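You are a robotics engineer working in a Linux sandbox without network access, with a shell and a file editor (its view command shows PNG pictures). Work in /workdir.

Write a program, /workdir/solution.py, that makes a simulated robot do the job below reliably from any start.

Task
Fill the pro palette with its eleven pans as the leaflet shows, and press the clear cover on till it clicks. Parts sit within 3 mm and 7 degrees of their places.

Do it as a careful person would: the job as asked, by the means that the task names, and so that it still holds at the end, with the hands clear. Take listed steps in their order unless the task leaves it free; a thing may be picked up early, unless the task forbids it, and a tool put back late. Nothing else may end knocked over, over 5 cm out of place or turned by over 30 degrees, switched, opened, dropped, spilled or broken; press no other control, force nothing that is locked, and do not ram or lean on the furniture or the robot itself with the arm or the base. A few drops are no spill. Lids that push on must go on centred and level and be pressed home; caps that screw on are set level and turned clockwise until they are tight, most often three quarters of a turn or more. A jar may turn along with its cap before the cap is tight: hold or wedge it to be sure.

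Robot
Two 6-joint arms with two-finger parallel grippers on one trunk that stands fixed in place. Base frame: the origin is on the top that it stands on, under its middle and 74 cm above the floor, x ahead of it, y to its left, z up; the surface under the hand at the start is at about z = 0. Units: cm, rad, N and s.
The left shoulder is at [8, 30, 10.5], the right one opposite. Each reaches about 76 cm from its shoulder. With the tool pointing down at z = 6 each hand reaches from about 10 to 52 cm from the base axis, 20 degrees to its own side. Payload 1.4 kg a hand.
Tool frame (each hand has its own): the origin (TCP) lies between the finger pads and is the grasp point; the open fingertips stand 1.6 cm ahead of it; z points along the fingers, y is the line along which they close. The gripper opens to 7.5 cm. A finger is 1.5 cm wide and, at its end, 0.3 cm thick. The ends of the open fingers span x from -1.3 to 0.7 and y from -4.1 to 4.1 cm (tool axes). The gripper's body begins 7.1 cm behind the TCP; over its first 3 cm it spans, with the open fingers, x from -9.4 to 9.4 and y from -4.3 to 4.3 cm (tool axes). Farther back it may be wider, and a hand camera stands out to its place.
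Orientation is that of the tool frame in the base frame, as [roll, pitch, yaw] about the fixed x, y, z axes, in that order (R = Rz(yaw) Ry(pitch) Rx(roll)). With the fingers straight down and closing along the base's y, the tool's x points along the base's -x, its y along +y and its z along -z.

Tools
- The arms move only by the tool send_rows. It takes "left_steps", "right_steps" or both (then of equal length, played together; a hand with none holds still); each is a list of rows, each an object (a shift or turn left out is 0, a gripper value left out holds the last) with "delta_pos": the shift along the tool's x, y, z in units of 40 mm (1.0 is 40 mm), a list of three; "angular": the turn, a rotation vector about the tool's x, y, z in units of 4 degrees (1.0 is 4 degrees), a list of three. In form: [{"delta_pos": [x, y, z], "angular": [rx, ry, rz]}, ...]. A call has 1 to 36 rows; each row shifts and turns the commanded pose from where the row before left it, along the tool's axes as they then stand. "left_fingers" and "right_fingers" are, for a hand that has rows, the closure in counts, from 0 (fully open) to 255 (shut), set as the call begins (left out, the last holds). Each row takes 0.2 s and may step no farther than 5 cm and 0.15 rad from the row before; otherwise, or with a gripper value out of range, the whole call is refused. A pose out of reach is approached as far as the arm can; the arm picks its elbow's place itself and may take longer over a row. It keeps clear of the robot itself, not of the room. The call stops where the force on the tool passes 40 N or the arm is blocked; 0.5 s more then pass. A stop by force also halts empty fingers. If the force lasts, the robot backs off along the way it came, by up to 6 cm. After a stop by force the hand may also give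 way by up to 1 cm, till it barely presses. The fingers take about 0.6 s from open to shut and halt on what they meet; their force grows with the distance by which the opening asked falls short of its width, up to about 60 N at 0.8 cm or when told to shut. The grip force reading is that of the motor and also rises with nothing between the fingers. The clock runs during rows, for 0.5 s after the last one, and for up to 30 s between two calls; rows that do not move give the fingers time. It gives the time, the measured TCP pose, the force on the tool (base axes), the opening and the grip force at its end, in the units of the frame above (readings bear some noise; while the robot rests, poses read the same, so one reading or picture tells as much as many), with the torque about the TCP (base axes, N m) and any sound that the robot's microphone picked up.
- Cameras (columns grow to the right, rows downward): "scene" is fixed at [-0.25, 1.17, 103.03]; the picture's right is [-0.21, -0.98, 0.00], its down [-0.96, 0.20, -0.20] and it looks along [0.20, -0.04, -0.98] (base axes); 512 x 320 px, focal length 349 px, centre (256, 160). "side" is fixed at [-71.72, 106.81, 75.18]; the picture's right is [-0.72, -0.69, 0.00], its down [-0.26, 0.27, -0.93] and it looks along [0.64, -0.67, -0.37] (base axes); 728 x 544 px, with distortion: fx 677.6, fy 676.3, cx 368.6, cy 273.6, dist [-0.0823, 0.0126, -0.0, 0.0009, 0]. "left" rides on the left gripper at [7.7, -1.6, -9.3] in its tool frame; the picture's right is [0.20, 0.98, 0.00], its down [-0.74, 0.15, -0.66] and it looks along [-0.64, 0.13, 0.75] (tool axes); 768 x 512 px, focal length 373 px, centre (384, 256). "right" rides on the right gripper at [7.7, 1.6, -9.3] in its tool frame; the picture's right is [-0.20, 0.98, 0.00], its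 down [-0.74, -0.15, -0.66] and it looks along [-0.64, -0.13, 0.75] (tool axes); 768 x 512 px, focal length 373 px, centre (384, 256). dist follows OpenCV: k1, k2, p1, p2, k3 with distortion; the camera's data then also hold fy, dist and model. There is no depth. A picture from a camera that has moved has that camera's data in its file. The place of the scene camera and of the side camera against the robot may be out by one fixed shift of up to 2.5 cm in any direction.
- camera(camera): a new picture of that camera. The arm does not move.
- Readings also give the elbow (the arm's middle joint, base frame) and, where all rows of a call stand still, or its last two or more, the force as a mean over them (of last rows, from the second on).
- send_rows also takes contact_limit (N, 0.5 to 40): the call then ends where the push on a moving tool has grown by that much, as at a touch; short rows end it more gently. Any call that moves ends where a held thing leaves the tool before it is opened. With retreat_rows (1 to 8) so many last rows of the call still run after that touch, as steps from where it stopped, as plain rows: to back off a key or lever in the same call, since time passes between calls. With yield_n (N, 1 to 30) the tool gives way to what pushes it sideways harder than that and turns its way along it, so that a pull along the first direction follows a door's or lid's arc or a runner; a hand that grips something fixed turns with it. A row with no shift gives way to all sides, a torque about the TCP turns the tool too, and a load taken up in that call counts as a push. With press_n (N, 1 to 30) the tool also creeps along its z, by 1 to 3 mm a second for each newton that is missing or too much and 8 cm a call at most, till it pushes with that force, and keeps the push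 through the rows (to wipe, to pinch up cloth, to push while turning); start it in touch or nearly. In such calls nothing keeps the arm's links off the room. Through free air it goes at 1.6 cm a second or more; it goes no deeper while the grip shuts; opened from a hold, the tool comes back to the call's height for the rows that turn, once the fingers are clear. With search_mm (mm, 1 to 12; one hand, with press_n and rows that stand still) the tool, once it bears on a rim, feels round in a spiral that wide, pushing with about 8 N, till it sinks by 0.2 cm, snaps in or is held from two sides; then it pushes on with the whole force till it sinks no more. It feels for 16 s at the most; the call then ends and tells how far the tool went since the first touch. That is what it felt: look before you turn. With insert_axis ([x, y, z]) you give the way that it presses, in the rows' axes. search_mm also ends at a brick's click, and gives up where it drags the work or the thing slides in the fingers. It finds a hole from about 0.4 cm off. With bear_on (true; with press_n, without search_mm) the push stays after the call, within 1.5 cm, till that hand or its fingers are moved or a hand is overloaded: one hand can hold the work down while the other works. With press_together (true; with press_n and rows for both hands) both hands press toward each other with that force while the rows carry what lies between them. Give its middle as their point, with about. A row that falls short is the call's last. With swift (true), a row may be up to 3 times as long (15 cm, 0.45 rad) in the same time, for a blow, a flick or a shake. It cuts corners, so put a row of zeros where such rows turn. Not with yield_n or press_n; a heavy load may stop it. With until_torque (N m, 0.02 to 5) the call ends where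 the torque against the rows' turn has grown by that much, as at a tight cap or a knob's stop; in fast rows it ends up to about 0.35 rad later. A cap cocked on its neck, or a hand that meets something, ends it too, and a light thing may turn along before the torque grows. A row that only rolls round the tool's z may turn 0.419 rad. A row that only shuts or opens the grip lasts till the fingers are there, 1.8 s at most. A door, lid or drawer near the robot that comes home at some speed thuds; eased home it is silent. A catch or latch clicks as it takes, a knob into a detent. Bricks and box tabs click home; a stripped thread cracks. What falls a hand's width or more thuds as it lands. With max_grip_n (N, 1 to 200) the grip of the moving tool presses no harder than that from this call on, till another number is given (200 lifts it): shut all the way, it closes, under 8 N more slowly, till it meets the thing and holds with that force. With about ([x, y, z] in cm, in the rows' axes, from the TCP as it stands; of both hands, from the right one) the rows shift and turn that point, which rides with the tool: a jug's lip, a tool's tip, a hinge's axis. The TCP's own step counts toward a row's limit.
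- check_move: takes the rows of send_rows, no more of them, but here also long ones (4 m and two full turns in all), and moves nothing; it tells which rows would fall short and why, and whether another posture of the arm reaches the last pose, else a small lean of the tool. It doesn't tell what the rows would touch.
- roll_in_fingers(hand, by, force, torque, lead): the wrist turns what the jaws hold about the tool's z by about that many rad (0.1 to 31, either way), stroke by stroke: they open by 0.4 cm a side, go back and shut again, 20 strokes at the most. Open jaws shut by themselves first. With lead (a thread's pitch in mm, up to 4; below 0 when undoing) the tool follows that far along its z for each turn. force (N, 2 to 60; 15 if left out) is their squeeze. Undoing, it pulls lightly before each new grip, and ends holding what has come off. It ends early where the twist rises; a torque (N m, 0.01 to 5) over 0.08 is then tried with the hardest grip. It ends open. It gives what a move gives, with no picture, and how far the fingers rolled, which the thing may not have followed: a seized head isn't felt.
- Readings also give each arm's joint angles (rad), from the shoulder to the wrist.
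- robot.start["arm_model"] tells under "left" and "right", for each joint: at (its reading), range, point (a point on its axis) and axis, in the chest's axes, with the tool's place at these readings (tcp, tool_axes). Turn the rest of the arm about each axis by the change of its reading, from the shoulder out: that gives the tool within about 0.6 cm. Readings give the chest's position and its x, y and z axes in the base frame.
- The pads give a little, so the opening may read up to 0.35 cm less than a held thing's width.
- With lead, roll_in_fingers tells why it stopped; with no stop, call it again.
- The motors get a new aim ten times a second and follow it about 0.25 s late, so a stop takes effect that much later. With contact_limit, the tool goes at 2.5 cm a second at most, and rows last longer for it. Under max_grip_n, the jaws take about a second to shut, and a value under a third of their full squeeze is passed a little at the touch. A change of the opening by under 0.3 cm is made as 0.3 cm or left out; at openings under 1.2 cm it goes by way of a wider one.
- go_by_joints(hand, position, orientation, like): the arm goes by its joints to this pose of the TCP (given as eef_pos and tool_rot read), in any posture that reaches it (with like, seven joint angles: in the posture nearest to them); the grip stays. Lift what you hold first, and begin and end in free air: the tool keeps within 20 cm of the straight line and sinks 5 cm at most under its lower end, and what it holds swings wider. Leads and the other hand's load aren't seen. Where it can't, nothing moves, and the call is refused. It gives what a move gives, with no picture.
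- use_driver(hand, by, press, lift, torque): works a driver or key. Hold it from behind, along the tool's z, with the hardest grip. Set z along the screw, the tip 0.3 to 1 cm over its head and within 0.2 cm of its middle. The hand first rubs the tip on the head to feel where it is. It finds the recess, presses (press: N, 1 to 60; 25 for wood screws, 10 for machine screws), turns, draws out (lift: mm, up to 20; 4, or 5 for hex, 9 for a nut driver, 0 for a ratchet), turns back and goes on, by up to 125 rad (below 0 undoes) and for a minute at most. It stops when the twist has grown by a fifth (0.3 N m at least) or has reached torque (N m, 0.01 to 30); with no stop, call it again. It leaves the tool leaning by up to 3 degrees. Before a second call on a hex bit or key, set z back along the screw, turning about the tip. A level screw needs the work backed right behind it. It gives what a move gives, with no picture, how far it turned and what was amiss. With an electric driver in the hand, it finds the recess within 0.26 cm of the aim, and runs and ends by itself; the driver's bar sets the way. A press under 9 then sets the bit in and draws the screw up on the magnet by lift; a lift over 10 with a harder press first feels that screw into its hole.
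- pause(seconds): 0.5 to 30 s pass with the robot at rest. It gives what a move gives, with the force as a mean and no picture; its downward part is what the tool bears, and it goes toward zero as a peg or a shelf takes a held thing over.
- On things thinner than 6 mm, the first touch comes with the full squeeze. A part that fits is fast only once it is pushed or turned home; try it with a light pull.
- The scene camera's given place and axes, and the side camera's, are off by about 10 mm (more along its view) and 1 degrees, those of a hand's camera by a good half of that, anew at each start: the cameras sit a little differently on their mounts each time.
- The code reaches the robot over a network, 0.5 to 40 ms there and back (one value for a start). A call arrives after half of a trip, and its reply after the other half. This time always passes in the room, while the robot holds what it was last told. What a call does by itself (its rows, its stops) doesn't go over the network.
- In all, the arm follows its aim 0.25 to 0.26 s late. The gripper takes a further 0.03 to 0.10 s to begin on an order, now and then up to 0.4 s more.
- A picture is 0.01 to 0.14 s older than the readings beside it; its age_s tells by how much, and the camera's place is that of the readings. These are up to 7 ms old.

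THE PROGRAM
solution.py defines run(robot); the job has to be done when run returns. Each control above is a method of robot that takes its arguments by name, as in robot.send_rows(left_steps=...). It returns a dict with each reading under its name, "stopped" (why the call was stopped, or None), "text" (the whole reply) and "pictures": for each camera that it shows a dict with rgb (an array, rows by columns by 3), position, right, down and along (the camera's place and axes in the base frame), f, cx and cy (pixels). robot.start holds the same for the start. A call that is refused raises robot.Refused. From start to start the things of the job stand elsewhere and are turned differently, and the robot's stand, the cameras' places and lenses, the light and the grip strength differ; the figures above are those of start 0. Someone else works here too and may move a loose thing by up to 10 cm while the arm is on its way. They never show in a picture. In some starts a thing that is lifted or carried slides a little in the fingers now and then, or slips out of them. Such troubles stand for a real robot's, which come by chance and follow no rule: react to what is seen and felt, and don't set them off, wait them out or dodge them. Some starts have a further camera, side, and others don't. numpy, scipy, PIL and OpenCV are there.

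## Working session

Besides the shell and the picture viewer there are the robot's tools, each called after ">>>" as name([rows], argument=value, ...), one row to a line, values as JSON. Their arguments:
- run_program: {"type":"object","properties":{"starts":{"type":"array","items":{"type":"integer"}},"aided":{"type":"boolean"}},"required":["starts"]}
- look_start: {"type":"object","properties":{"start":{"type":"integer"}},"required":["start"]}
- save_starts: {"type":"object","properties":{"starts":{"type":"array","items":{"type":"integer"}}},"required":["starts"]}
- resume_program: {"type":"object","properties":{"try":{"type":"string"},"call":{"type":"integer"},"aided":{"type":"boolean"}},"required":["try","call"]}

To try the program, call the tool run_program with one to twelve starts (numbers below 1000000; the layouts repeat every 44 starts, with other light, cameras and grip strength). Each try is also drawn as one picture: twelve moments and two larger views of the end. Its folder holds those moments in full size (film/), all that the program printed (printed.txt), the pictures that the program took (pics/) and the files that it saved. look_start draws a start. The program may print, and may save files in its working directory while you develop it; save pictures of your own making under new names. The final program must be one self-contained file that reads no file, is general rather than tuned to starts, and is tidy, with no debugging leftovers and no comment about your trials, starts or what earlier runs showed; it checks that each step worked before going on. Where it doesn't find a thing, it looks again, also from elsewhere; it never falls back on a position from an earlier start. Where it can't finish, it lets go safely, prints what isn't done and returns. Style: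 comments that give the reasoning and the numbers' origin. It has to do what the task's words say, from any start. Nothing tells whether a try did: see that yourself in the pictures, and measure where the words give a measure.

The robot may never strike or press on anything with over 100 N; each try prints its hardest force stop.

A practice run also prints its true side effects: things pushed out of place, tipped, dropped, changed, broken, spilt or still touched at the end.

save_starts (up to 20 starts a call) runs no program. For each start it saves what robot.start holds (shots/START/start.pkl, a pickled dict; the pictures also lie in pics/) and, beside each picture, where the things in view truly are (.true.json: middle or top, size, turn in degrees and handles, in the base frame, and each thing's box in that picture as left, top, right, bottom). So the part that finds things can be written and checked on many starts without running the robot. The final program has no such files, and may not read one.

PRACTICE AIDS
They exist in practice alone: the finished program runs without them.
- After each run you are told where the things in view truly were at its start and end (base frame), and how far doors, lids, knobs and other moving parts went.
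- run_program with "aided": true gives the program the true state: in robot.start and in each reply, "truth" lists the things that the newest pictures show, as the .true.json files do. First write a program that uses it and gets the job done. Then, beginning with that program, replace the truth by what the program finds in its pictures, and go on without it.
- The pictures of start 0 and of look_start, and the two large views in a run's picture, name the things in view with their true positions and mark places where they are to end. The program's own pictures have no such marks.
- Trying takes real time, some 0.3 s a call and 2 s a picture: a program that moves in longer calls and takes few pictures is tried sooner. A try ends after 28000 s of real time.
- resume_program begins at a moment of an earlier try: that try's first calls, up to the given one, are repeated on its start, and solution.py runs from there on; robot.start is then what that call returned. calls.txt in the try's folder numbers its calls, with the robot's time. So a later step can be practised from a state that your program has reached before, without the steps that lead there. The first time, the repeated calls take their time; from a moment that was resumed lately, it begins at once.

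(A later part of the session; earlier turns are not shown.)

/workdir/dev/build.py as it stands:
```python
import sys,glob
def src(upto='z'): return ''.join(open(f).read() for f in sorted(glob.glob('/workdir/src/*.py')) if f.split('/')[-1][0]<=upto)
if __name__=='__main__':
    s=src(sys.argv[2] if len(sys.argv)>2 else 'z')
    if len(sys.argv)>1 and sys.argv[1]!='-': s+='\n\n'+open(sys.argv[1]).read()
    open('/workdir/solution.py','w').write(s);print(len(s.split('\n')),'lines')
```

```bash
cd /workdir/dev && cat dbg.py && python build.py dbg.py && wc -l ../solution.py
```

```text
# ---- development wrapper
import pickle,time,os,json
np.set_printoptions(precision=2,suppress=True,linewidth=170)
LOG=[];TRUTH={};NC=[0];T0=time.process_time()
DF=open('dbg.txt','a');OUT=[];_print=print
def P_(*a): _print(f'[{NC[0]}]',*a,file=DF,flush=True)
def print(*a): P_('!!',*a);OUT.append(f'[{NC[0]}] '+' '.join(map(str,a)))
class Spy:
    def __init__(s,r): s.r=r;s.start=r.start;s.Refused=r.Refused;s.tr(r.start)
    def tr(s,r):
        for t in r.get('truth',[]) or []: TRUTH[t['name']]=t
    def __getattr__(s,n):
        f=getattr(s.r,n)
        def g(**k):
            r=f(**k);NC[0]+=1;s.tr(r)
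            x=[l for l in r['text'].split('\n') if not l.startswith(('left_','right_','chest','clock','left joints','right joints','elbow','picture'))]
            if n!='camera' and (r['stopped'] or 'heard' in r['text'] or 'reach' in r['text'] or 'press_n' in k): P_('   ',n,{a:b for a,b in k.items() if 'steps' not in a and 'axis' not in a},r['stopped'],' | '.join(x)[:330])
            return r
        return g
def _wrap(cls,name,after):
    f=getattr(cls,name)
    def g(s,*a,**k):
        r=f(s,*a,**k);after(s,r,*a,**k);return r
    setattr(cls,name,g)
def _look(s,arm,afresh=False,_f=Job.look):
    before=arm.tool;LAST.clear();n=len(LOG)
    try: v=_f(s,arm,afresh)
    finally:
        LOG[-1].update(hold=arm.hold,held=arm.held and arm.held.name,cal=pickle.dumps(s.calibration.__dict__ if len(LOG)<30 else {k:v for k,v in s.calibration.__dict__.items() if k!='P'}),seated=[p.seated for p in s.scene.pans],truth=dict(TRUTH),leaflet=s.scene.leaflet)
        pickle.dump(LOG[-1],open('log.pkl','ab'))
    d=to_vector(inv(before)@arm.tool);m=''
    if arm.held is not None:
        a,z,t,y=s.scene.misfit(arm.held,arm.tool@arm.hold);m=f'held {LAST.get("hold","")} aside {a:.2f} up {z:.2f} tilt {t/DEG:.1f} turn {y/DEG:.1f}'
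    P_(f'look {n} {arm.hand[0]}',arm.tool[:3,3].round(1),LAST.get('pal',''),f'corr {np.linalg.norm(d[:3]):.2f} {np.linalg.norm(d[3:])/DEG:.1f}' if v.shows_palette else '-',m)
    return v
LAST={}
Job.look=_look
_wrap(View,'__init__',lambda s,r,arm,rgb:LOG.append(dict(hand=arm.hand,q=arm.q,slack=arm.slack,gap=arm.gap,call=NC[0])))
_wrap(Calibration,'surprise',lambda s,r,h,q,sl,fit:LAST.update(pal=f'pal {fit.match:.2f}/{fit.seen} s{r:.1f}'))
def _hold(s,arm,view,_f=Job.see_hold):
    h=arm.hold;r=_f(s,arm,view);d=to_vector(inv(h)@arm.hold);LAST['hold']=f'd {np.linalg.norm(d[:3]):.2f} {np.linalg.norm(d[3:])/DEG:.1f} depth {LAST.get("low",9):.2f}'+('' if r else ' NOT SEEN');return r
Job.see_hold=_hold
_wrap(Job,'choose_grip',lambda s,r,p:P_('no grip',p.name,p.pose[:3,3]) if r is None else P_(f'grip {p.name} at',p.pose[:3,3].round(1),f'tilt {tilt_of(p.pose)/DEG:.0f}',r[0].hand,f'pitch {r[1].pitch/DEG:.0f} gap {r[1].gap:.1f} cost {r[1].cost:.1f}','direct' if r[2] else 'relay',f'cpu {time.process_time()-T0:.0f}'))
def _home(s,view,part,_f=Scene.is_home,_m=Scene.misfit):
    got=[]
    Scene.misfit=lambda s,p,T:(got.append(_m(s,p,T)),got[-1])[1]
    r=_f(s,view,part);Scene.misfit=_m;a,z,t,y=got[-1];P_(f'   home {part.name} {r} {a:.2f} {z:.2f} {t/DEG:.1f} {y/DEG:.1f}');return r
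Scene.is_home=_home
def _bear(s,r):
    tr=TRUTH;P_('palette',to_vector(s.calibration.palette)[[0,1,5]],tr.get('pro palette',{}).get('centre'),'leaflet',s.scene.leaflet is not None and to_vector(s.scene.leaflet)[[0,1,5]],tr.get('palette leaflet',{}).get('centre'),tr.get('palette leaflet',{}).get('yaw'),f'cpu {time.process_time()-T0:.0f}')
    o=[]
    for p in s.scene.parts:
        t=tr.get('palette cover' if p.is_cover else p.name)
        o.append(p.name[:4]+(' NONE' if p.pose is None else ' ?' if not t else f' {np.linalg.norm(p.pose[:2,3]-t["centre"][:2]):.1f}'+(f' t{tilt_of(p.pose)/DEG:.0f}/{t["tilt"]:.0f}' if t["tilt"] or tilt_of(p.pose)>.03 else '')))
    P_('; '.join(o))
    if STOP_AFTER_SURVEY: raise Setback('survey only')
_wrap(Job,'get_bearings',_bear)
def _line(s,T,*a,_f=Arm.line,**k):
    _f(s,T,*a,**k)
    if VERBOSE: d=(s.tool-T)[:3,3]*10;P_('      line miss mm',d.round(1),(to_vector(inv(T)@s.tool)[3:]/DEG).round(1),'' if k.get('free',True) else 'contact')
Arm.line=_line
def _trim(s,point,target,_f=Arm.trim):
    n=NC[0];_f(s,point,target);j=s.dipped(s.joints,point,target[2]);P_(f'      trim {NC[0]-n} miss mm',((apply(forward(s.hand,j),point)-target)[:2]*10).round(1),f'height {apply(s.tool,point)[2]-target[2]-.05:.2f}')
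Arm.trim=_trim
def _enter(s,r,arm,aim):
    a,z,t,y=s.scene.misfit(arm.held,arm.tool@arm.hold);t_=TRUTH.get(arm.held.name,{}).get('centre');P_(f'      entered {arm.held.name} aside {a:.2f} up {z:.2f} stretch {arm.stretch:.3f}')
_wrap(Job,'enter',_enter)
def _follow(s,path,free=True,settle=3,_f=Arm.follow,**k):
    q0=s.q;_f(s,path,free,settle,**k)
    pickle.dump(dict(call=NC[0],hand=s.hand,q0=q0,q=s.q,command=s.command,goal=s.reading(path[-1]),path=np.array(path[-4:]),free=free,lag=s.lag.copy(),held=s.held is not None,slack=s.slack),open('lag.pkl','ab'))
Arm.follow=_follow
def _fif(view,part,hold,aside,_f=fit_in_fingers):
    r=_f(view,part,hold,aside)
    if aside>.21:
        LOG[-1].update(pre=(part.name,hold));pickle.dump((len(LOG)-1,part.name,hold),open('pre.pkl','ab'))
        h=None if r is None else view.calibration.mount(view.hand)@r.pose
        lo=lambda h:-(apply(inv(h),[[.52,0,TIP],[-.54,0,TIP]])[:,2]).min()
        P_(f'      pre {part.name} expect {lo(hold):.2f}','NOT SEEN' if r is None else f'seen {lo(h):.2f} match {r.match:.2f} d {(h-hold)[:3,3].round(2)} x {h[0,3]:.2f} y {h[1,3]:.2f} tilt {np.arccos(min(h[:3,2]@hold[:3,2],1))/DEG:.1f}')
    elif r is not None:
        h=view.calibration.mount(view.hand)@r.pose;LAST['low']=-(apply(inv(h),[[.52,0,TIP],[-.54,0,TIP]])[:,2]).min()
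    return r
fit_in_fingers=_fif
_wrap(Arm,'stay',lambda s,r,n,**k:P_(f'      shut gap {s.gap:.2f}') if 'max_grip_n' in k else None)
_run=run
def run(robot):
    try: _run(Spy(robot))
    finally: print(f'cpu {time.process_time()-T0:.0f} pictures {len(LOG)}');_print('\n'.join(o[:110] for o in (OUT if len(OUT)<7 else OUT[:4]+OUT[-2:])))
STOP_AFTER_SURVEY=False;VERBOSE=False
2104 lines
2103 ../solution.py
```

>>> run_program(starts=[167,168,169,170,171,172,173,174,175,176,177,178], aided=true)

```text
start 167: the program ran to its end; ended at 663 s after 368 calls; force stops 0; side effects: none; picture: runs/030_start167/film.png
truly, at the start (base frame, cm): face powder pan middle [32.1, 28.8, 0.7], turned -69.0 degrees; contour pan middle [36.7, -15.9, 1.5], turned -97.0 degrees; highlighter pan middle [40.5, -7.1, 1.5], turned -11.0 degrees; red lip pan middle [41.5, 3.7, 1.5], turned 56.0 degrees; pink lip pan middle [41.4, -19.3, 1.5], turned -90.0 degrees; orange lip pan middle [19.4, 26.1, 0.7], turned -29.0 degrees; teal shadow pan middle [33.0, 5.6, 1.5], turned 173.0 degrees; purple shadow pan middle [18.4, 16.3, 1.5], turned -125.0 degrees; green shadow pan middle [10.4, 9.6, 0.7], turned -61.0 degrees; blue shadow pan middle [21.8, 6.5, 1.5], turned -90.0 degrees; yellow shadow pan middle [42.6, 9.3, 1.5], turned -125.0 degrees; palette cover middle [33.3, -37.2, 2.5], turned -17.0 degrees; beige work board middle [31.6, -10.5, 0.7], turned -90.0 degrees; pro palette middle [26.6, -10.5, 1.8], turned -90.0 degrees; palette leaflet middle [58.3, -9.7, 13.3], turned -89.0 degrees
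truly, at the end (base frame, cm): face powder pan middle [29.6, -4.2, 2.9], turned -114.0 degrees; contour pan middle [30.7, -10.7, 2.9], turned -90.0 degrees; highlighter pan middle [30.7, -16.9, 2.9], turned -90.0 degrees; red lip pan middle [26.6, -9.4, 2.9], turned 0.0 degrees; pink lip pan middle [26.6, -13.7, 2.9], turned -90.0 degrees; orange lip pan middle [26.6, -18.1, 2.9], turned 90.0 degrees; teal shadow pan middle [22.4, -2.8, 2.9], turned 158.0 degrees; purple shadow pan middle [22.3, -6.7, 2.9], turned -141.0 degrees; green shadow pan middle [22.4, -10.5, 2.9], turned -91.0 degrees; blue shadow pan middle [22.4, -14.3, 2.9], turned -106.0 degrees; yellow shadow pan middle [22.4, -18.1, 2.9], turned -171.0 degrees; palette cover middle [26.6, -10.5, 3.9], turned -90.0 degrees; pro palette middle [26.6, -10.5, 1.8], turned -90.0 degrees; beige work board middle [31.6, -10.5, 0.7], turned -90.0 degrees; palette leaflet middle [58.3, -9.7, 13.3], turned -89.0 degrees
[133] Setback: the fingers missed the orange lip pan
[368] The palette is filled and its cover has clicked on.
[368] cpu 33 pictures 96

start 168: the program ran to its end; ended at 613 s after 341 calls; force stops 0; side effects: none; picture: runs/030_start168/film.png
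truly, at the start (base frame, cm): face powder pan middle [16.1, 6.8, 1.2], turned 118.0 degrees; contour pan middle [39.0, -12.9, 1.5], turned 152.0 degrees; highlighter pan middle [37.2, -21.4, 1.5], turned 104.0 degrees; red lip pan middle [47.8, 7.0, 0.7], turned 124.0 degrees; pink lip pan middle [44.4, -39.7, 1.5], turned 0.0 degrees; orange lip pan middle [44.0, 13.1, 0.7], turned -148.0 degrees; teal shadow pan middle [24.2, -3.4, 1.5], turned -150.0 degrees; purple shadow pan middle [30.9, 17.7, 0.7], turned 112.0 degrees; green shadow pan middle [9.7, -4.5, 0.7], turned -163.0 degrees; blue shadow pan middle [36.3, 15.5, 0.7], turned 112.0 degrees; yellow shadow pan middle [33.3, -6.6, 1.5], turned -66.0 degrees; palette cover middle [27.0, -38.9, 2.5], turned -4.0 degrees; beige work board middle [31.6, -20.5, 0.7], turned -90.0 degrees; pro palette middle [26.6, -20.5, 1.8], turned -90.0 degrees; palette leaflet middle [58.6, -22.5, 13.3], turned -94.0 degrees
truly, at the end (base frame, cm): face powder pan middle [29.6, -14.2, 2.9], turned 88.0 degrees; contour pan middle [30.6, -20.7, 2.9], turned 90.0 degrees; highlighter pan middle [30.7, -26.9, 2.9], turned 90.0 degrees; red lip pan middle [26.6, -19.5, 2.9], turned 90.0 degrees; pink lip pan middle [26.6, -23.8, 2.9], turned 90.0 degrees; orange lip pan middle [26.5, -28.1, 2.9], turned 90.0 degrees; teal shadow pan middle [22.4, -12.9, 2.9], turned -180.0 degrees; purple shadow pan middle [22.3, -16.7, 2.9], turned 7.0 degrees; green shadow pan middle [22.4, -20.5, 2.9], turned 151.0 degrees; blue shadow pan middle [22.4, -24.3, 2.9], turned -23.0 degrees; yellow shadow pan middle [22.4, -28.2, 2.9], turned -112.0 degrees; palette cover middle [26.6, -20.5, 3.9], turned 90.0 degrees; pro palette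 middle [26.6, -20.5, 1.8], turned -90.0 degrees; beige work board middle [31.6, -20.5, 0.7], turned -90.0 degrees; palette leaflet middle [58.6, -22.5, 13.3], turned -94.0 degrees
[341] The palette is filled and its cover has clicked on.
[341] cpu 33 pictures 91

start 169: the program ran to its end; ended at 572 s after 308 calls; force stops 0; side effects: none; picture: runs/030_start169/film.png
truly, at the start (base frame, cm): face powder pan middle [17.1, 17.7, 0.7], turned 36.0 degrees; contour pan middle [43.5, 15.2, 0.7], turned -46.0 degrees; highlighter pan middle [36.4, -22.1, 1.5], turned -104.0 degrees; red lip pan middle [22.9, 3.3, 1.5], turned -143.0 degrees; pink lip pan middle [38.2, -27.9, 1.5], turned 169.0 degrees; orange lip pan middle [39.3, 6.0, 1.5], turned -70.0 degrees; teal shadow pan middle [28.5, 15.3, 0.7], turned -67.0 degrees; purple shadow pan middle [17.0, 6.6, 1.3], turned -28.0 degrees; green shadow pan middle [42.8, -7.0, 1.5], turned -175.0 degrees; blue shadow pan middle [31.7, -3.7, 1.5], turned -49.0 degrees; yellow shadow pan middle [1.2, -9.7, 0.7], turned -153.0 degrees; palette cover middle [34.4, -47.9, 2.5], turned -164.0 degrees; beige work board middle [31.6, -20.5, 0.7], turned -90.0 degrees; pro palette middle [26.6, -20.5, 1.8], turned -90.0 degrees; palette leaflet middle [59.6, -24.5, 13.3], turned -90.0 degrees
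truly, at the end (base frame, cm): face powder pan middle [29.5, -14.2, 2.9], turned -24.0 degrees; contour pan middle [30.7, -20.7, 2.9], turned -90.0 degrees; highlighter pan middle [30.7, -26.9, 2.9], turned -90.0 degrees; red lip pan middle [26.6, -19.5, 2.9], turned 180.0 degrees; pink lip pan middle [26.6, -23.8, 2.9], turned -180.0 degrees; orange lip pan middle [26.6, -28.1, 2.9], turned 0.0 degrees; teal shadow pan middle [22.5, -12.9, 2.9], turned -97.0 degrees; purple shadow pan middle [22.4, -16.8, 2.9], turned -144.0 degrees; green shadow pan middle [22.4, -20.5, 2.9], turned 155.0 degrees; blue shadow pan middle [22.4, -24.3, 2.9], turned -95.0 degrees; yellow shadow pan middle [22.4, -28.1, 2.9], turned -20.0 degrees; palette cover middle [26.6, -20.5, 3.9], turned -90.0 degrees; pro palette middle [26.6, -20.5, 1.8], turned -90.0 degrees; beige work board middle [31.6, -20.5, 0.7], turned -90.0 degrees; palette leaflet middle [59.6, -24.5, 13.3], turned -90.0 degrees
[308] The palette is filled and its cover has clicked on.
[308] cpu 32 pictures 86

start 170: the program ran to its end; ended at 704 s after 417 calls; force stops 0; side effects: none; picture: runs/030_start170/film.png
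truly, at the start (base frame, cm): face powder pan middle [36.4, 6.5, 1.5], turned -90.0 degrees; contour pan middle [28.5, 23.6, 0.7], turned -125.0 degrees; highlighter pan middle [35.8, -15.2, 1.5], turned 100.0 degrees; red lip pan middle [22.8, 15.8, 1.5], turned -142.0 degrees; pink lip pan middle [39.0, 0.0, 1.5], turned 160.0 degrees; orange lip pan middle [20.8, 3.5, 1.5], turned -4.0 degrees; teal shadow pan middle [19.3, 7.9, 1.5], turned -180.0 degrees; purple shadow pan middle [29.2, 14.9, 1.5], turned -166.0 degrees; green shadow pan middle [47.7, 18.3, 0.7], turned 57.0 degrees; blue shadow pan middle [3.3, 8.9, 0.7], turned 57.0 degrees; yellow shadow pan middle [19.6, 24.7, 0.7], turned 117.0 degrees; palette cover middle [30.9, -33.0, 2.5], turned 84.0 degrees; palette leaflet middle [54.6, -12.6, 13.3], turned -91.0 degrees; beige work board middle [26.6, -10.5, 0.7], turned -90.0 degrees; pro palette middle [21.6, -10.5, 1.8], turned -90.0 degrees
truly, at the end (base frame, cm): face powder pan middle [24.6, -4.2, 2.9], turned -105.0 degrees; contour pan middle [25.7, -10.7, 2.9], turned -90.0 degrees; highlighter pan middle [25.7, -17.0, 2.9], turned 90.0 degrees; red lip pan middle [21.6, -9.5, 2.9], turned -90.0 degrees; pink lip pan middle [21.6, -13.8, 2.9], turned 90.0 degrees; orange lip pan middle [21.6, -18.1, 2.9], turned -90.0 degrees; teal shadow pan middle [17.5, -2.9, 2.9], turned 166.0 degrees; purple shadow pan middle [17.4, -6.7, 2.9], turned 119.0 degrees; green shadow pan middle [17.4, -10.6, 2.9], turned -19.0 degrees; blue shadow pan middle [17.4, -14.3, 2.9], turned -17.0 degrees; yellow shadow pan middle [17.4, -18.1, 2.9], turned 26.0 degrees; palette cover middle [21.6, -10.5, 3.9], turned 90.0 degrees; beige work board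 middle [26.6, -10.5, 0.7], turned -90.0 degrees; pro palette middle [21.6, -10.5, 1.8], turned -90.0 degrees; palette leaflet middle [54.6, -12.6, 13.3], turned -91.0 degrees
[197] Setback: the red lip pan didn't go into its seat
[417] The palette is filled and its cover has clicked on.
[417] cpu 35 pictures 107

start 171: the program ran to its end; ended at 1002 s after 309 calls; force stops 0; side effects: none; picture: runs/030_start171/film.png
truly, at the start (base frame, cm): face powder pan middle [32.7, 22.5, 1.5], turned 48.0 degrees; contour pan middle [41.9, 18.4, 1.5], turned 144.0 degrees; highlighter pan middle [39.4, -1.2, 1.5], turned 55.0 degrees; red lip pan middle [30.7, 13.2, 1.5], turned -163.0 degrees; pink lip pan middle [41.3, -15.4, 1.5], turned -73.0 degrees; orange lip pan middle [21.9, 22.3, 1.5], turned -103.0 degrees; teal shadow pan middle [40.4, 25.5, 1.5], turned -123.0 degrees; purple shadow pan middle [29.8, 32.5, 0.7], turned 93.0 degrees; green shadow pan middle [16.8, 16.2, 1.2], turned 126.0 degrees; blue shadow pan middle [44.2, 35.2, 0.7], turned -89.0 degrees; yellow shadow pan middle [25.2, 17.5, 1.5], turned -162.0 degrees; palette cover middle [32.5, -30.5, 2.4], turned -29.0 degrees; beige work board middle [31.6, -0.5, 0.7], turned -90.0 degrees; pro palette middle [26.6, -0.5, 1.8], turned -90.0 degrees; palette leaflet middle [59.2, 0.1, 13.3], turned -85.0 degrees; press bed middle [39.6, 29.3, -28.9], turned -90.0 degrees
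truly, at the end (base frame, cm): face powder pan middle [29.6, 5.7, 2.9], turned 19.0 degrees; contour pan middle [30.7, -0.8, 2.9], turned -90.0 degrees; highlighter pan middle [30.7, -7.0, 2.9], turned 90.0 degrees; red lip pan middle [26.6, 0.5, 2.9], turned -180.0 degrees; pink lip pan middle [26.6, -3.8, 2.9], turned 0.0 degrees; orange lip pan middle [26.6, -8.1, 2.9], turned -180.0 degrees; teal shadow pan middle [22.4, 7.1, 2.9], turned -168.0 degrees; purple shadow pan middle [22.5, 3.3, 2.9], turned 33.0 degrees; green shadow pan middle [11.2, 22.4, 0.7], turned -79.0 degrees; blue shadow pan middle [22.3, -4.3, 2.9], turned -163.0 degrees; yellow shadow pan middle [22.4, -8.1, 2.9], turned -177.0 degrees; palette cover middle [32.5, -30.5, 2.4], turned -29.0 degrees; pro palette middle [26.6, -0.5, 1.8], turned -90.0 degrees; beige work board middle [31.6, -0.5, 0.7], turned -90.0 degrees; palette leaflet middle [59.2, 0.1, 13.3], turned -85.0 degrees
[158] Setback: the green shadow pan can't be gripped where it lies
[160] Setback: the green shadow pan can't be gripped where it lies
[162] Setback: the green shadow pan can't be gripped where it lies
[164] Setback: the green shadow pan can't be gripped where it lies
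[309] Not in place: green shadow pan, cover
[309] cpu 447 pictures 98

start 172: the program ran to its end; ended at 684 s after 348 calls; force stops 0; side effects: none; picture: runs/030_start172/film.png
truly, at the start (base frame, cm): face powder pan middle [41.3, 28.4, 0.7], turned 132.0 degrees; contour pan middle [41.4, 2.0, 1.5], turned -90.0 degrees; highlighter pan middle [37.5, -7.7, 1.5], turned 143.0 degrees; red lip pan middle [24.7, 9.4, 1.5], turned -67.0 degrees; pink lip pan middle [38.4, -28.2, 1.5], turned 57.0 degrees; orange lip pan middle [10.5, 15.4, 0.7], turned -27.0 degrees; teal shadow pan middle [38.2, -17.8, 1.5], turned 159.0 degrees; purple shadow pan middle [1.3, 18.5, 0.7], turned 83.0 degrees; green shadow pan middle [21.8, 29.0, 0.7], turned -135.0 degrees; blue shadow pan middle [21.7, 15.5, 1.5], turned -118.0 degrees; yellow shadow pan middle [27.8, 23.2, 1.2], turned 49.0 degrees; palette cover middle [23.3, -30.8, 2.3], turned -46.0 degrees; beige work board middle [31.6, -5.5, 0.7], turned -90.0 degrees; pro palette middle [26.6, -5.5, 1.8], turned -90.0 degrees; palette leaflet middle [57.8, -3.8, 13.3], turned -88.0 degrees
truly, at the end (base frame, cm): face powder pan middle [29.7, 0.9, 2.9], turned 87.0 degrees; contour pan middle [30.7, -5.6, 2.9], turned -90.0 degrees; highlighter pan middle [30.7, -11.9, 2.9], turned 90.0 degrees; red lip pan middle [26.6, -4.5, 2.9], turned -180.0 degrees; pink lip pan middle [26.6, -8.8, 2.9], turned 180.0 degrees; orange lip pan middle [26.6, -13.1, 2.9], turned 0.0 degrees; teal shadow pan middle [22.5, 2.1, 2.9], turned -156.0 degrees; purple shadow pan middle [22.4, -1.7, 2.9], turned -159.0 degrees; green shadow pan middle [22.5, -5.5, 2.9], turned 151.0 degrees; blue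 shadow pan middle [22.4, -9.3, 2.9], turned 167.0 degrees; yellow shadow pan middle [22.4, -13.1, 2.9], turned -112.0 degrees; palette cover middle [26.6, -5.5, 3.9], turned -90.0 degrees; pro palette middle [26.6, -5.5, 1.8], turned -90.0 degrees; beige work board middle [31.6, -5.5, 0.7], turned -90.0 degrees; palette leaflet middle [57.8, -3.8, 13.3], turned -88.0 degrees
[348] The palette is filled and its cover has clicked on.
[348] cpu 56 pictures 94

start 173: the program ran to its end; ended at 845 s after 474 calls; force stops 0; side effects: none; picture: runs/030_start173/film.png
truly, at the start (base frame, cm): face powder pan middle [34.9, 4.6, 1.5], turned -42.0 degrees; contour pan middle [39.5, -3.4, 1.5], turned 95.0 degrees; highlighter pan middle [42.3, -10.4, 1.5], turned -121.0 degrees; red lip pan middle [7.7, 10.0, 0.7], turned -1.0 degrees; pink lip pan middle [18.7, -25.2, 1.5], turned 125.0 degrees; orange lip pan middle [28.9, 22.1, 0.7], turned 165.0 degrees; teal shadow pan middle [56.2, 14.2, 0.7], turned -100.0 degrees; purple shadow pan middle [37.0, 23.7, 0.7], turned -117.0 degrees; green shadow pan middle [33.6, 12.3, 1.5], turned 98.0 degrees; blue shadow pan middle [40.7, 15.3, 1.5], turned -152.0 degrees; yellow shadow pan middle [54.3, 22.3, 0.7], turned -110.0 degrees; palette cover middle [30.1, -40.5, 2.4], turned -14.0 degrees; beige work board middle [31.6, -10.5, 0.7], turned -90.0 degrees; pro palette middle [26.6, -10.5, 1.8], turned -90.0 degrees; palette leaflet middle [58.8, -10.8, 13.3], turned -92.0 degrees; press bed middle [39.6, 19.3, -28.9], turned -90.0 degrees
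truly, at the end (base frame, cm): face powder pan middle [29.6, -4.2, 2.9], turned -12.0 degrees; contour pan middle [30.7, -10.7, 2.9], turned 90.0 degrees; highlighter pan middle [30.7, -16.8, 2.9], turned -90.0 degrees; red lip pan middle [26.6, -9.5, 2.9], turned -90.0 degrees; pink lip pan middle [26.6, -13.8, 2.9], turned -180.0 degrees; orange lip pan middle [26.6, -18.1, 2.9], turned 0.0 degrees; teal shadow pan middle [22.4, -2.9, 2.9], turned -28.0 degrees; purple shadow pan middle [22.4, -6.7, 2.9], turned -164.0 degrees; green shadow pan middle [22.4, -10.5, 2.9], turned 67.0 degrees; blue shadow pan middle [22.4, -14.3, 2.9], turned 178.0 degrees; yellow shadow pan middle [22.4, -18.0, 2.9], turned 146.0 degrees; palette cover middle [26.6, -10.5, 3.9], turned 90.0 degrees; pro palette middle [26.6, -10.5, 1.8], turned -90.0 degrees; beige work board middle [31.6, -10.5, 0.7], turned -90.0 degrees; palette leaflet middle [58.8, -10.8, 13.3], turned -92.0 degrees
[474] The palette is filled and its cover has clicked on.
[474] cpu 40 pictures 122

start 174: the program ran to its end; ended at 630 s after 333 calls; force stops 0; side effects: none; picture: runs/030_start174/film.png
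truly, at the start (base frame, cm): face powder pan middle [26.4, 17.9, 0.7], turned -157.0 degrees; contour pan middle [38.1, -6.6, 1.5], turned 56.0 degrees; highlighter pan middle [39.6, -18.3, 1.5], turned 109.0 degrees; red lip pan middle [20.6, 8.5, 1.5], turned 58.0 degrees; pink lip pan middle [41.4, -24.3, 1.5], turned -90.0 degrees; orange lip pan middle [28.2, 8.7, 1.5], turned 126.0 degrees; teal shadow pan middle [44.2, -5.9, 1.5], turned 162.0 degrees; purple shadow pan middle [44.7, -14.8, 1.5], turned 84.0 degrees; green shadow pan middle [45.2, 16.9, 0.7], turned -135.0 degrees; blue shadow pan middle [14.8, 2.0, 0.7], turned 173.0 degrees; yellow shadow pan middle [46.6, 9.9, 1.2], turned -116.0 degrees; palette cover middle [24.8, -37.0, 2.5], turned 84.0 degrees; beige work board middle [31.6, -15.5, 0.7], turned -90.0 degrees; palette leaflet middle [58.3, -17.7, 13.3], turned -92.0 degrees; pro palette middle [26.6, -15.5, 1.8], turned -90.0 degrees
truly, at the end (base frame, cm): face powder pan middle [29.6, -9.1, 2.9], turned 173.0 degrees; contour pan middle [30.7, -15.7, 2.9], turned 90.0 degrees; highlighter pan middle [30.6, -21.9, 2.9], turned 90.0 degrees; red lip pan middle [26.6, -14.5, 2.9], turned 0.0 degrees; pink lip pan middle [26.6, -18.8, 2.9], turned -90.0 degrees; orange lip pan middle [26.6, -23.1, 2.9], turned 90.0 degrees; teal shadow pan middle [22.4, -7.9, 2.9], turned 71.0 degrees; purple shadow pan middle [22.3, -11.7, 2.9], turned 54.0 degrees; green shadow pan middle [22.4, -15.5, 2.9], turned 120.0 degrees; blue shadow pan middle [22.4, -19.3, 2.9], turned 173.0 degrees; yellow shadow pan middle [22.3, -23.1, 2.9], turned 11.0 degrees; palette cover middle [26.6, -15.5, 3.9], turned 90.0 degrees; pro palette middle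 [26.6, -15.5, 1.8], turned -90.0 degrees; beige work board middle [31.6, -15.5, 0.7], turned -90.0 degrees; palette leaflet middle [58.3, -17.7, 13.3], turned -92.0 degrees
[333] The palette is filled and its cover has clicked on.
[333] cpu 35 pictures 93

start 175: the program ran to its end; ended at 572 s after 334 calls; force stops 0; side effects: none; picture: runs/030_start175/film.png
truly, at the start (base frame, cm): face powder pan middle [44.1, 12.7, 0.7], turned -34.0 degrees; contour pan middle [37.2, -4.8, 1.5], turned -92.0 degrees; highlighter pan middle [41.4, -21.7, 1.5], turned -90.0 degrees; red lip pan middle [30.5, -3.0, 1.5], turned 167.0 degrees; pink lip pan middle [41.4, -29.3, 1.5], turned -90.0 degrees; orange lip pan middle [22.7, -5.6, 1.5], turned 23.0 degrees; teal shadow pan middle [8.8, -0.4, 0.7], turned 126.0 degrees; purple shadow pan middle [7.7, 7.0, 0.7], turned -43.0 degrees; green shadow pan middle [28.5, 4.2, 1.5], turned -13.0 degrees; blue shadow pan middle [15.1, 0.3, 0.7], turned 71.0 degrees; yellow shadow pan middle [26.2, 13.6, 0.7], turned -96.0 degrees; palette cover middle [24.9, -46.1, 2.5], turned 118.0 degrees; beige work board middle [31.6, -20.5, 0.7], turned -90.0 degrees; pro palette middle [26.6, -20.5, 1.8], turned -90.0 degrees; palette leaflet middle [58.4, -23.2, 13.3], turned -86.0 degrees
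truly, at the end (base frame, cm): face powder pan middle [29.5, -14.2, 2.9], turned -154.0 degrees; contour pan middle [30.7, -20.7, 2.9], turned -90.0 degrees; highlighter pan middle [30.7, -26.9, 2.9], turned -90.0 degrees; red lip pan middle [26.6, -19.5, 2.9], turned 90.0 degrees; pink lip pan middle [26.6, -23.8, 2.9], turned -90.0 degrees; orange lip pan middle [26.6, -28.1, 2.9], turned 0.0 degrees; teal shadow pan middle [22.4, -12.9, 2.9], turned 111.0 degrees; purple shadow pan middle [22.4, -16.7, 2.9], turned -103.0 degrees; green shadow pan middle [22.4, -20.5, 2.9], turned -58.0 degrees; blue shadow pan middle [22.3, -24.3, 2.9], turned 40.0 degrees; yellow shadow pan middle [22.4, -28.2, 2.9], turned -50.0 degrees; palette cover middle [26.6, -20.5, 3.9], turned 90.0 degrees; pro palette middle [26.6, -20.5, 1.8], turned -90.0 degrees; beige work board middle [31.6, -20.5, 0.7], turned -90.0 degrees; palette leaflet middle [58.4, -23.2, 13.3], turned -86.0 degrees
[334] The palette is filled and its cover has clicked on.
[334] cpu 34 pictures 87

start 176: the program ran to its end; ended at 560 s after 319 calls; force stops 0; side effects: none; picture: runs/030_start176/film.png
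truly, at the start (base frame, cm): face powder pan middle [42.9, -3.7, 1.5], turned 77.0 degrees; contour pan middle [30.9, -3.7, 1.5], turned 144.0 degrees; highlighter pan middle [38.2, -20.9, 1.5], turned -17.0 degrees; red lip pan middle [15.5, 11.1, 0.7], turned -119.0 degrees; pink lip pan middle [44.6, -31.3, 1.5], turned -70.0 degrees; orange lip pan middle [23.5, -0.8, 1.5], turned -67.0 degrees; teal shadow pan middle [36.6, 16.5, 0.7], turned 113.0 degrees; purple shadow pan middle [55.7, 4.2, 0.7], turned -41.0 degrees; green shadow pan middle [21.3, 5.7, 1.5], turned 70.0 degrees; blue shadow pan middle [27.4, 13.9, 0.7], turned 90.0 degrees; yellow shadow pan middle [39.7, -14.9, 1.5], turned 11.0 degrees; palette cover middle [27.7, -45.2, 2.5], turned -136.0 degrees; beige work board middle [31.6, -20.5, 0.7], turned -90.0 degrees; pro palette middle [26.6, -20.5, 1.8], turned -90.0 degrees; palette leaflet middle [59.2, -23.4, 13.3], turned -93.0 degrees
truly, at the end (base frame, cm): face powder pan middle [29.6, -14.2, 2.9], turned 77.0 degrees; contour pan middle [30.7, -20.7, 2.9], turned 90.0 degrees; highlighter pan middle [30.7, -26.9, 2.9], turned -90.0 degrees; red lip pan middle [26.6, -19.5, 2.9], turned 90.0 degrees; pink lip pan middle [26.6, -23.8, 2.9], turned 0.0 degrees; orange lip pan middle [26.6, -28.1, 2.9], turned -90.0 degrees; teal shadow pan middle [22.4, -12.9, 2.9], turned 67.0 degrees; purple shadow pan middle [22.3, -16.7, 2.9], turned -133.0 degrees; green shadow pan middle [22.3, -20.5, 2.9], turned 41.0 degrees; blue shadow pan middle [22.3, -24.3, 2.9], turned 135.0 degrees; yellow shadow pan middle [22.4, -28.1, 2.9], turned -19.0 degrees; palette cover middle [26.6, -20.5, 3.9], turned -90.0 degrees; pro palette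 middle [26.6, -20.5, 1.8], turned -90.0 degrees; beige work board middle [31.6, -20.5, 0.7], turned -90.0 degrees; palette leaflet middle [59.2, -23.4, 13.3], turned -93.0 degrees
[319] The palette is filled and its cover has clicked on.
[319] cpu 38 pictures 90

start 177: the program ran to its end; ended at 723 s after 418 calls; force stops 0; side effects: none; picture: runs/030_start177/film.png
truly, at the start (base frame, cm): face powder pan middle [34.7, 4.7, 1.5], turned 36.0 degrees; contour pan middle [40.0, -5.1, 1.5], turned -166.0 degrees; highlighter pan middle [38.1, -10.4, 1.5], turned 13.0 degrees; red lip pan middle [23.2, 9.9, 1.5], turned -94.0 degrees; pink lip pan middle [42.1, -17.4, 1.5], turned -14.0 degrees; orange lip pan middle [44.7, 5.5, 1.5], turned -19.0 degrees; teal shadow pan middle [34.4, 17.3, 1.5], turned -64.0 degrees; purple shadow pan middle [40.3, 12.0, 1.5], turned -174.0 degrees; green shadow pan middle [20.8, 21.7, 0.7], turned 8.0 degrees; blue shadow pan middle [31.7, 25.7, 0.7], turned 140.0 degrees; yellow shadow pan middle [39.7, 21.4, 0.7], turned 75.0 degrees; palette cover middle [30.9, -38.6, 2.5], turned 55.0 degrees; beige work board middle [31.6, -10.5, 0.7], turned -90.0 degrees; pro palette middle [26.6, -10.5, 1.8], turned -90.0 degrees; palette leaflet middle [58.7, -9.6, 13.3], turned -90.0 degrees
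truly, at the end (base frame, cm): face powder pan middle [29.6, -4.1, 2.9], turned 21.0 degrees; contour pan middle [30.7, -10.7, 2.9], turned -90.0 degrees; highlighter pan middle [30.7, -16.9, 2.9], turned 90.0 degrees; red lip pan middle [26.6, -9.5, 2.9], turned -90.0 degrees; pink lip pan middle [26.5, -13.8, 2.9], turned -90.0 degrees; orange lip pan middle [26.6, -18.1, 2.9], turned -90.0 degrees; teal shadow pan middle [22.4, -2.9, 2.9], turned -94.0 degrees; purple shadow pan middle [22.4, -6.6, 2.9], turned 156.0 degrees; green shadow pan middle [22.4, -10.4, 2.9], turned -83.0 degrees; blue shadow pan middle [22.4, -14.3, 2.9], turned 8.0 degrees; yellow shadow pan middle [22.4, -18.1, 2.9], turned -15.0 degrees; palette cover middle [26.6, -10.5, 3.9], turned 90.0 degrees; pro palette middle [26.6, -10.5, 1.8], turned -90.0 degrees; beige work board middle [31.6, -10.5, 0.7], turned -90.0 degrees; palette leaflet middle [58.7, -9.6, 13.3], turned -90.0 degrees
[418] The palette is filled and its cover has clicked on.
[418] cpu 38 pictures 106

start 178: the program ran to its end; ended at 797 s after 464 calls; force stops 0; side effects: none; picture: runs/030_start178/film.png
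truly, at the start (base frame, cm): face powder pan middle [46.5, 10.6, 1.3], turned 11.0 degrees; contour pan middle [31.5, 23.2, 0.7], turned 50.0 degrees; highlighter pan middle [40.8, -20.2, 1.5], turned 104.0 degrees; red lip pan middle [33.3, 7.0, 1.5], turned -49.0 degrees; pink lip pan middle [43.0, -27.5, 1.5], turned -140.0 degrees; orange lip pan middle [39.4, 14.2, 1.1], turned 34.0 degrees; teal shadow pan middle [26.3, -0.3, 1.5], turned -22.0 degrees; purple shadow pan middle [20.9, 16.8, 0.7], turned -84.0 degrees; green shadow pan middle [43.4, 1.2, 1.5], turned -21.0 degrees; blue shadow pan middle [11.5, 12.9, 0.7], turned -150.0 degrees; yellow shadow pan middle [9.1, 1.6, 0.7], turned -19.0 degrees; palette cover middle [31.2, -44.0, 2.5], turned 89.0 degrees; beige work board middle [31.6, -15.5, 0.7], turned -90.0 degrees; pro palette middle [26.6, -15.5, 1.8], turned -90.0 degrees; palette leaflet middle [58.3, -16.3, 13.3], turned -93.0 degrees
truly, at the end (base frame, cm): face powder pan middle [29.6, -9.1, 2.9], turned -95.0 degrees; contour pan middle [30.7, -15.7, 2.9], turned 90.0 degrees; highlighter pan middle [30.7, -21.9, 2.9], turned 90.0 degrees; red lip pan middle [26.6, -14.5, 2.9], turned -90.0 degrees; pink lip pan middle [26.6, -18.8, 2.9], turned -90.0 degrees; orange lip pan middle [26.6, -23.1, 2.9], turned -90.0 degrees; teal shadow pan middle [22.4, -7.9, 2.9], turned -37.0 degrees; purple shadow pan middle [22.4, -11.7, 2.9], turned -144.0 degrees; green shadow pan middle [22.4, -15.5, 2.9], turned 69.0 degrees; blue shadow pan middle [22.3, -19.3, 2.9], turned -165.0 degrees; yellow shadow pan middle [22.3, -23.1, 2.9], turned -65.0 degrees; palette cover middle [26.6, -15.5, 3.9], turned 90.0 degrees; pro palette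 middle [26.6, -15.5, 1.8], turned -90.0 degrees; beige work board middle [31.6, -15.5, 0.7], turned -90.0 degrees; palette leaflet middle [58.3, -16.3, 13.3], turned -93.0 degrees
[62] Setback: the fingers missed the contour pan
[338] Setback: the purple shadow pan didn't go into its seat
[464] The palette is filled and its cover has clicked on.
[464] cpu 43 pictures 114
```

```bash
cd /workdir/runs/030_start171 && grep -n -i "green\|Setback" dbg.txt | head -30; cat ../../src/f_plan.py
```

```text
86:[154] grip green shadow pan at [16.6 16.3  1.6] tilt 27 left pitch 0 gap 4.4 cost 0.0 direct cpu 19
88:[156] no grip green shadow pan [11.14 22.6   1.61]
90:[158] no grip green shadow pan [10.96 23.    1.15]
91:[158] no grip green shadow pan [10.96 23.    1.15]
92:[158] !! Setback: the green shadow pan can't be gripped where it lies
93:[158] no grip green shadow pan [10.96 23.    1.15]
95:[160] no grip green shadow pan [10.97 22.97  1.12]
96:[160] no grip green shadow pan [10.97 22.97  1.12]
97:[160] !! Setback: the green shadow pan can't be gripped where it lies
98:[160] no grip green shadow pan [10.97 22.97  1.12]
100:[162] no grip green shadow pan [10.99 22.95  1.14]
101:[162] no grip green shadow pan [10.99 22.95  1.14]
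102:[162] !! Setback: the green shadow pan can't be gripped where it lies
103:[162] no grip green shadow pan [10.99 22.95  1.14]
105:[164] no grip green shadow pan [10.94 22.99  1.12]
106:[164] no grip green shadow pan [10.94 22.99  1.12]
107:[164] !! Setback: the green shadow pan can't be gripped where it lies
108:[164] no grip green shadow pan [10.94 22.99  1.12]
110:[166] no grip green shadow pan [10.98 22.95  1.13]
111:[166] no grip green shadow pan [10.98 22.95  1.13]
112:[166] !! Setback: the green shadow pan can't be gripped where it lies
113:[166] no grip green shadow pan [10.98 22.95  1.13]
115:[168] no grip green shadow pan [10.98 23.    1.12]
116:[168] no grip green shadow pan [10.98 23.    1.12]
117:[168] !! Setback: the green shadow pan can't be gripped where it lies
118:[168] no grip green shadow pan [10.98 23.    1.12]
120:[170] no grip green shadow pan [10.91 22.94  1.1 ]
121:[170] no grip green shadow pan [10.91 22.94  1.1 ]
122:[170] !! Setback: the green shadow pan can't be gripped where it lies
123:[170] no grip green shadow pan [10.91 22.94  1.1 ]


# ---------------------------------------------------------------- keeping clear of things
# An arm and what it holds are a set of balls (x, y, z, radius). Everything else is a block with
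# rounded upright edges. The robot's own sizes come from the tool's description and from where
# check_move says that the arm would meet the robot's body; they agree with that to about 3 mm.

TRAVEL_HEIGHT = 5.2  # of fingertips and held things: 1 cm over the cover's handle, the highest thing that lies about
PLATE_EDGE = 39.5    # how far the arms' plates reach to each side
WORK_HALF = 58       # the table is free for this far to each side of the palette
LEAFLET_MARGIN = 1.2  # its place is known to about that
OWN_MARGIN = 0.5     # from the robot's body, as a command leads the arm by about that


@functools.cache
def hand_balls(hand, gap):
    """The fingers, slice by slice (z, outward from the pad, radius, the balls' x), the gripper's body and the camera."""
    slices = ((1.3, 0.15, 0.17, (0.42, 0, -0.42)), (0.95, 0.18, 0.2, (0.4, -0.15, -0.7)),
              (0.6, 0.21, 0.22, (0.37, -0.35, -1.05)), (-0.4, 0.3, 0.32, (0.3, -0.8, -1.9)),
              (-1.5, 0.42, 0.45, (0.2, -1.3, -2.8)), (-3.2, 0.8, 0.85, (-0.1, -2.1, -4.1)),
              (-5.3, 1.2, 1.3, (-0.6, -3.3, -6)))
    fingers = [[x, s * (y + gap / 2), z, radius] for s in (1, -1) for z, y, radius, xs in slices for x in xs]
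    body = [[x, y, -6.6, 0.6] for x in (-9, -6.75, -4.5, -2.25, 0) for y in (-3.85, -1.3, 1.3, 3.85)
            if x in (-9, 0) or abs(y) > 3]
    body += [[x, y, -9, 1.3] for x in (-8.1, -4.5, -1) for y in (-3, 3)] + [[-3.5, 0, z, 3.5] for z in (-11, -14, -17)]
    camera = [[8.6, -1.9 * SIDE[hand], -10.7, 1.5], [4.7, -SIDE[hand], -11, 0.8], [1, 0, -12, 0.8]]
    return np.array(fingers + body + camera)


def tool_balls(hand, gap, held=None, hold=None):
    balls = hand_balls(hand, round(gap, 1))
    if held is None:
        return balls
    points = apply(hold, held.hull())
    return np.vstack([balls, np.c_[points, np.full(len(points), 0.01)]])


def arm_balls(hand, joints, in_tool):
    """The balls of the hand and forearm, and those of the shoulder and upper arm."""
    tool, p, axes = chain(hand, joints)
    wrist = [[*(p[4] + SIDE[hand] * d * axes[4]), 3.1] for d in (4.4, 6.8)] + [[*p[3], 3.6], [*(p[3] + p[4]) / 2, 3.3]]
    forearm = [[*(p[3] + t * (p[2] - p[3]) + [0, 0, 3 * t]), 3.6 + t] for t in (0.2, 0.4, 0.6, 0.8, 1)]
    upper = [[*(0.8 * p[1] + 0.2 * p[0] - [0, 0, 0.9]), 5.6], [*(p[1] + 0.134 * (p[2] - p[1])), 4.9]]
    upper += [[*(p[1] + t * (p[2] - p[1])), 3.8] for t in (0.3, 0.4, 0.5, 0.6, 0.75)]
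    return np.vstack([np.c_[apply(tool, in_tool[:, :3]), in_tool[:, 3]], wrist, forearm]), np.array(upper)


def block(top, half, height, radius=0.0, margin=0.0):
    """An obstacle that hangs `height` under the pose `top`; `margin` is to be kept from it."""
    return inv(top @ shift(z=-height / 2)), np.array([half[0] - radius, half[1] - radius, height / 2, radius, margin])


def blocks_of(part, margin=0.0):
    blocks = [block(part.pose, part.half, part.height, part.half[0] * part.is_round, margin)]
    if part.is_cover:
        blocks.append(block(part.pose @ shift(z=HANDLE_HEIGHT), HANDLE_HALF, HANDLE_HEIGHT, 0, margin))
    return blocks


def floor(height):
    return block(shift(z=height), (300, 300), 50)


@functools.cache
def robot_blocks():
    """The scene camera's post (foot, collar and leaning pole) and the arms' plates."""
    post = [block(shift(z=5.3), (5.45, 5.45), 6, 5.45), block(shift(z=9.9), (3.4, 3.4), 6, 3.4),
            block(shift(0.45, 0, 8) @ frame(ry(-0.35)) @ shift(z=45), (2.3, 2.3), 45, 2.3)]
    return post + [block(shift(*shoulder(hand)[:2], 5.1), (3.2, 10.3), 6, 3.2, 1.35) for hand in SIDE]


def distances(points, blocks):
    """From each point to each block, less the block's margin."""
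    poses, sizes = (np.array(column) for column in zip(*blocks))
    out = np.abs(np.einsum("bij,pj->pbi", poses[:, :3, :3], points) + poses[:, :3, 3]) - sizes[:, :3]
    level_, upright = out[..., :2], out[..., 2]
    level_ = np.linalg.norm(np.maximum(level_, 0), axis=2) + np.minimum(level_.max(2), 0) - sizes[:, 3]
    return np.hypot(np.maximum(level_, 0), np.maximum(upright, 0)) + np.minimum(np.maximum(level_, upright), 0) - sizes[:, 4]


def between(a, b):
    """The least distance between two sets of balls."""
    return (np.linalg.norm(a[:, None, :3] - b[:, :3], axis=2) - a[:, 3:] - b[:, 3]).min()


class Room:
    """What one arm, with these balls in its tool frame, has to keep clear of."""

    def __init__(self, arm, in_tool, blocks, other_arm):
        self.arm, self.in_tool, self.blocks, self.other_arm = arm, in_tool, blocks, other_arm

    def from_robot(self, balls, upper):
        return min((distances(balls[:, :3], robot_blocks()) - balls[:, 3:]).min(), between(balls[:len(self.in_tool)], upper))

    def clearance(self, joints):
        balls, upper = arm_balls(self.arm.hand, joints, self.in_tool)
        own = self.from_robot(balls, upper)
        if own < 4:  # the controller guards the robot's body too, and it goes by the motors' readings
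            own = min(own, self.from_robot(*arm_balls(self.arm.hand, self.arm.reading(joints), self.in_tool)) - OWN_MARGIN)
        things = (distances(balls[:, :3], self.blocks) - balls[:, 3:]).min()
        return min(own, things, between(np.vstack([balls, upper]), self.other_arm) - 2)

    def leg(self, a, b, least):
        """A way straight in the joints, but with the tool's height changing evenly; None with less room than `least`."""
        hand, path = self.arm.hand, {}
        start, end = forward(hand, a), forward(hand, b)
        count = int(max(np.linalg.norm(jacobian(hand, q, T[:3, 3])[:3] @ (b - a)) for q, T in ((a, start), (b, end))) / 2.6)
        count = max(count, int(np.abs(b - a).max() / 0.09), pieces(start, end, 2.6, 0.09))
        for k in sorted(range(1, count), key=lambda k: -(k & -k)):  # coarse steps first: a blocked leg is soon known
            even = a + k / count * (b - a)
            T = forward(hand, even)
            T[2, 3] = start[2, 3] + k / count * (end[2, 3] - start[2, 3])
            joints = self.arm.solve(T, 0.0)
            path[k] = even if joints is None else joints
            if self.clearance(path[k]) < least:
                return None
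        return [path[k] for k in range(1, count)] + [b]

    def way_points(self, ends):
        """Yields poses to go by: first the handy ones, then ever more for the tight spots."""
        hand, tools = self.arm.hand, [forward(self.arm.hand, end) for end in ends]
        swings, rolls = -SIDE[hand] * ends[:, 0], SIDE[hand] * ends[:, 5]
        yield ([shift(z=rise) @ T for T in tools for rise in (2, 6)]
               + [around(hand, *values) for values in itertools.product(swings, (22, 31), (9, 13), {0, *rolls.round(1)})])
        yield ([shift(*away * way[:2], rise) @ T
                for T in tools for way in circle(1, 0, 8)[0] for away, rise in ((3, 1), (8, 3))]
               + [shift(z=rise) @ forward(hand, np.r_[q, end[1:]])
                  for end in ends for q in np.linspace(*ends[:, 0], 5) for rise in (0.5, 3)])
        low, high = [min(swings) - 0.3, 13, 6, min(rolls) - 0.6, -0.8], [max(swings) + 0.3, 34, 16, max(rolls) + 0.6, 0.5]
        yield [around(hand, *values) for values in np.random.default_rng(0).uniform(low, high, (150, 5))]

    def route(self, goal):
        """The shortest clear way from where the arm is; or None."""
        nodes, legs = [self.arm.joints, goal], {}
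        for poses in self.way_points(np.array(nodes)):
            nodes += [joints for joints in map(self.arm.solve, poses) if joints is not None]
            path = self.shortest(nodes, legs)
            if path is not None:
                return path
        return None

    def shortest(self, nodes, legs):
        """From the first node to the second. A leg is checked, and noted in `legs`, only once a best way wants it."""
        # The arm cuts corners by up to 1 cm; less is accepted only where an end itself has less.
        room = np.minimum([self.clearance(joints) for joints in nodes], 1.0)
        length = np.linalg.norm((np.array(nodes)[:, None] - np.array(nodes)) * [3, 3, 3, 1, 1, 0.6], axis=2) + 0.1
        length[2 + np.flatnonzero(room[2:] < min(room[:2].max(), 0.6))] = np.inf
        for _ in range(1000):
            before, stops = dijkstra(length, indices=0, return_predecessors=True)[1], [1]
            if before[1] < 0:
                break
            while stops[0] != 0:
                stops.insert(0, before[stops[0]])
            for i, j in zip(stops, stops[1:]):
                if (i, j) not in legs:
                    legs[i, j] = self.leg(nodes[i], nodes[j], min(room[i], room[j]) - 0.2)
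                if legs[i, j] is None:
                    length[i, j] = np.inf
                    break
            else:
                return [joints for i, j in zip(stops, stops[1:]) for joints in legs[i, j] + [nodes[j]]]
        return None


# ---------------------------------------------------------------- ways to grip a part

class Grip:
    """`hold` is the part's pose in the tool frame, `width` what lies between the pads, `gap` their
    opening on the way down; `cost` is what speaks against this grip."""

    def __init__(self, yaw, pitch, tip_height, width, spare, cost):
        # Pitched, a corner of the fingertip (0.55 cm from its middle) reaches lowest. The steeper
        # the pitch, the nearer that corner is brought to the part's middle, where a round one is touched.
        ahead = 0.55 * np.sign(pitch) * (np.cos(pitch) - np.cos(2 * pitch))
        tip = frame(pointing_down(yaw, pitch), rz(yaw) @ [ahead, 0, tip_height + 0.55 * abs(np.sin(pitch))])
        self.hold = inv(tip @ shift(z=-TIP))
        self.pitch, self.width, self.gap, self.cost = pitch, width, min(width + 2 * spare, FULL_GAP), cost
        # The way out, in the part's frame. Steep pitches serve in tight spots, where the hand has to back out as well.
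        self.way = -pointing_down(yaw, 0.7 * pitch * (abs(pitch) > 20 * DEG))[:, 2]


def grips_of(part):
    if part.is_cover:  # by the handle, best lengthwise, as the pads then leave it least play
        return [Grip(k * np.pi / 2, pitch * DEG, 0.3, 2 * HANDLE_HALF[1 - k % 2], 0.9, k % 2 + abs(pitch) / 10)
                for k in range(4) for pitch in (0, 10, -10, 20)]
    # A seated pan stands out by 0.8 cm: the fingertips may reach down 0.65 cm of that. A round pan
    # comes to sit some 1 mm deeper in the fingers than it was aimed at.
    yaws = np.arange(24) * np.pi / 12 if part.is_round else np.arange(4) * np.pi / 2
    width = lambda yaw: 2 * part.half[1 - round(yaw / (np.pi / 2)) % 2]
    # One that stands on its side is taken so that the hand can swing it most of the way back.
    pitches = (50, 57, 64, 71) if tilt_of(part.pose) > 55 * DEG else (0, 8, 15, 22, 29, 36, 43, 50)
    return [Grip(yaw, pitch * DEG, 0.06 * part.is_round - depth, width(yaw), spare, cost + (pitch / 20) ** 2)
            for yaw in yaws for pitch in np.unique(np.outer(pitches, (1, -1)))
            for depth, spare, cost in ((0.65, 0.8, 0), (0.65, 0.4, 0.5), (0.45, 0.25, 2))]
```

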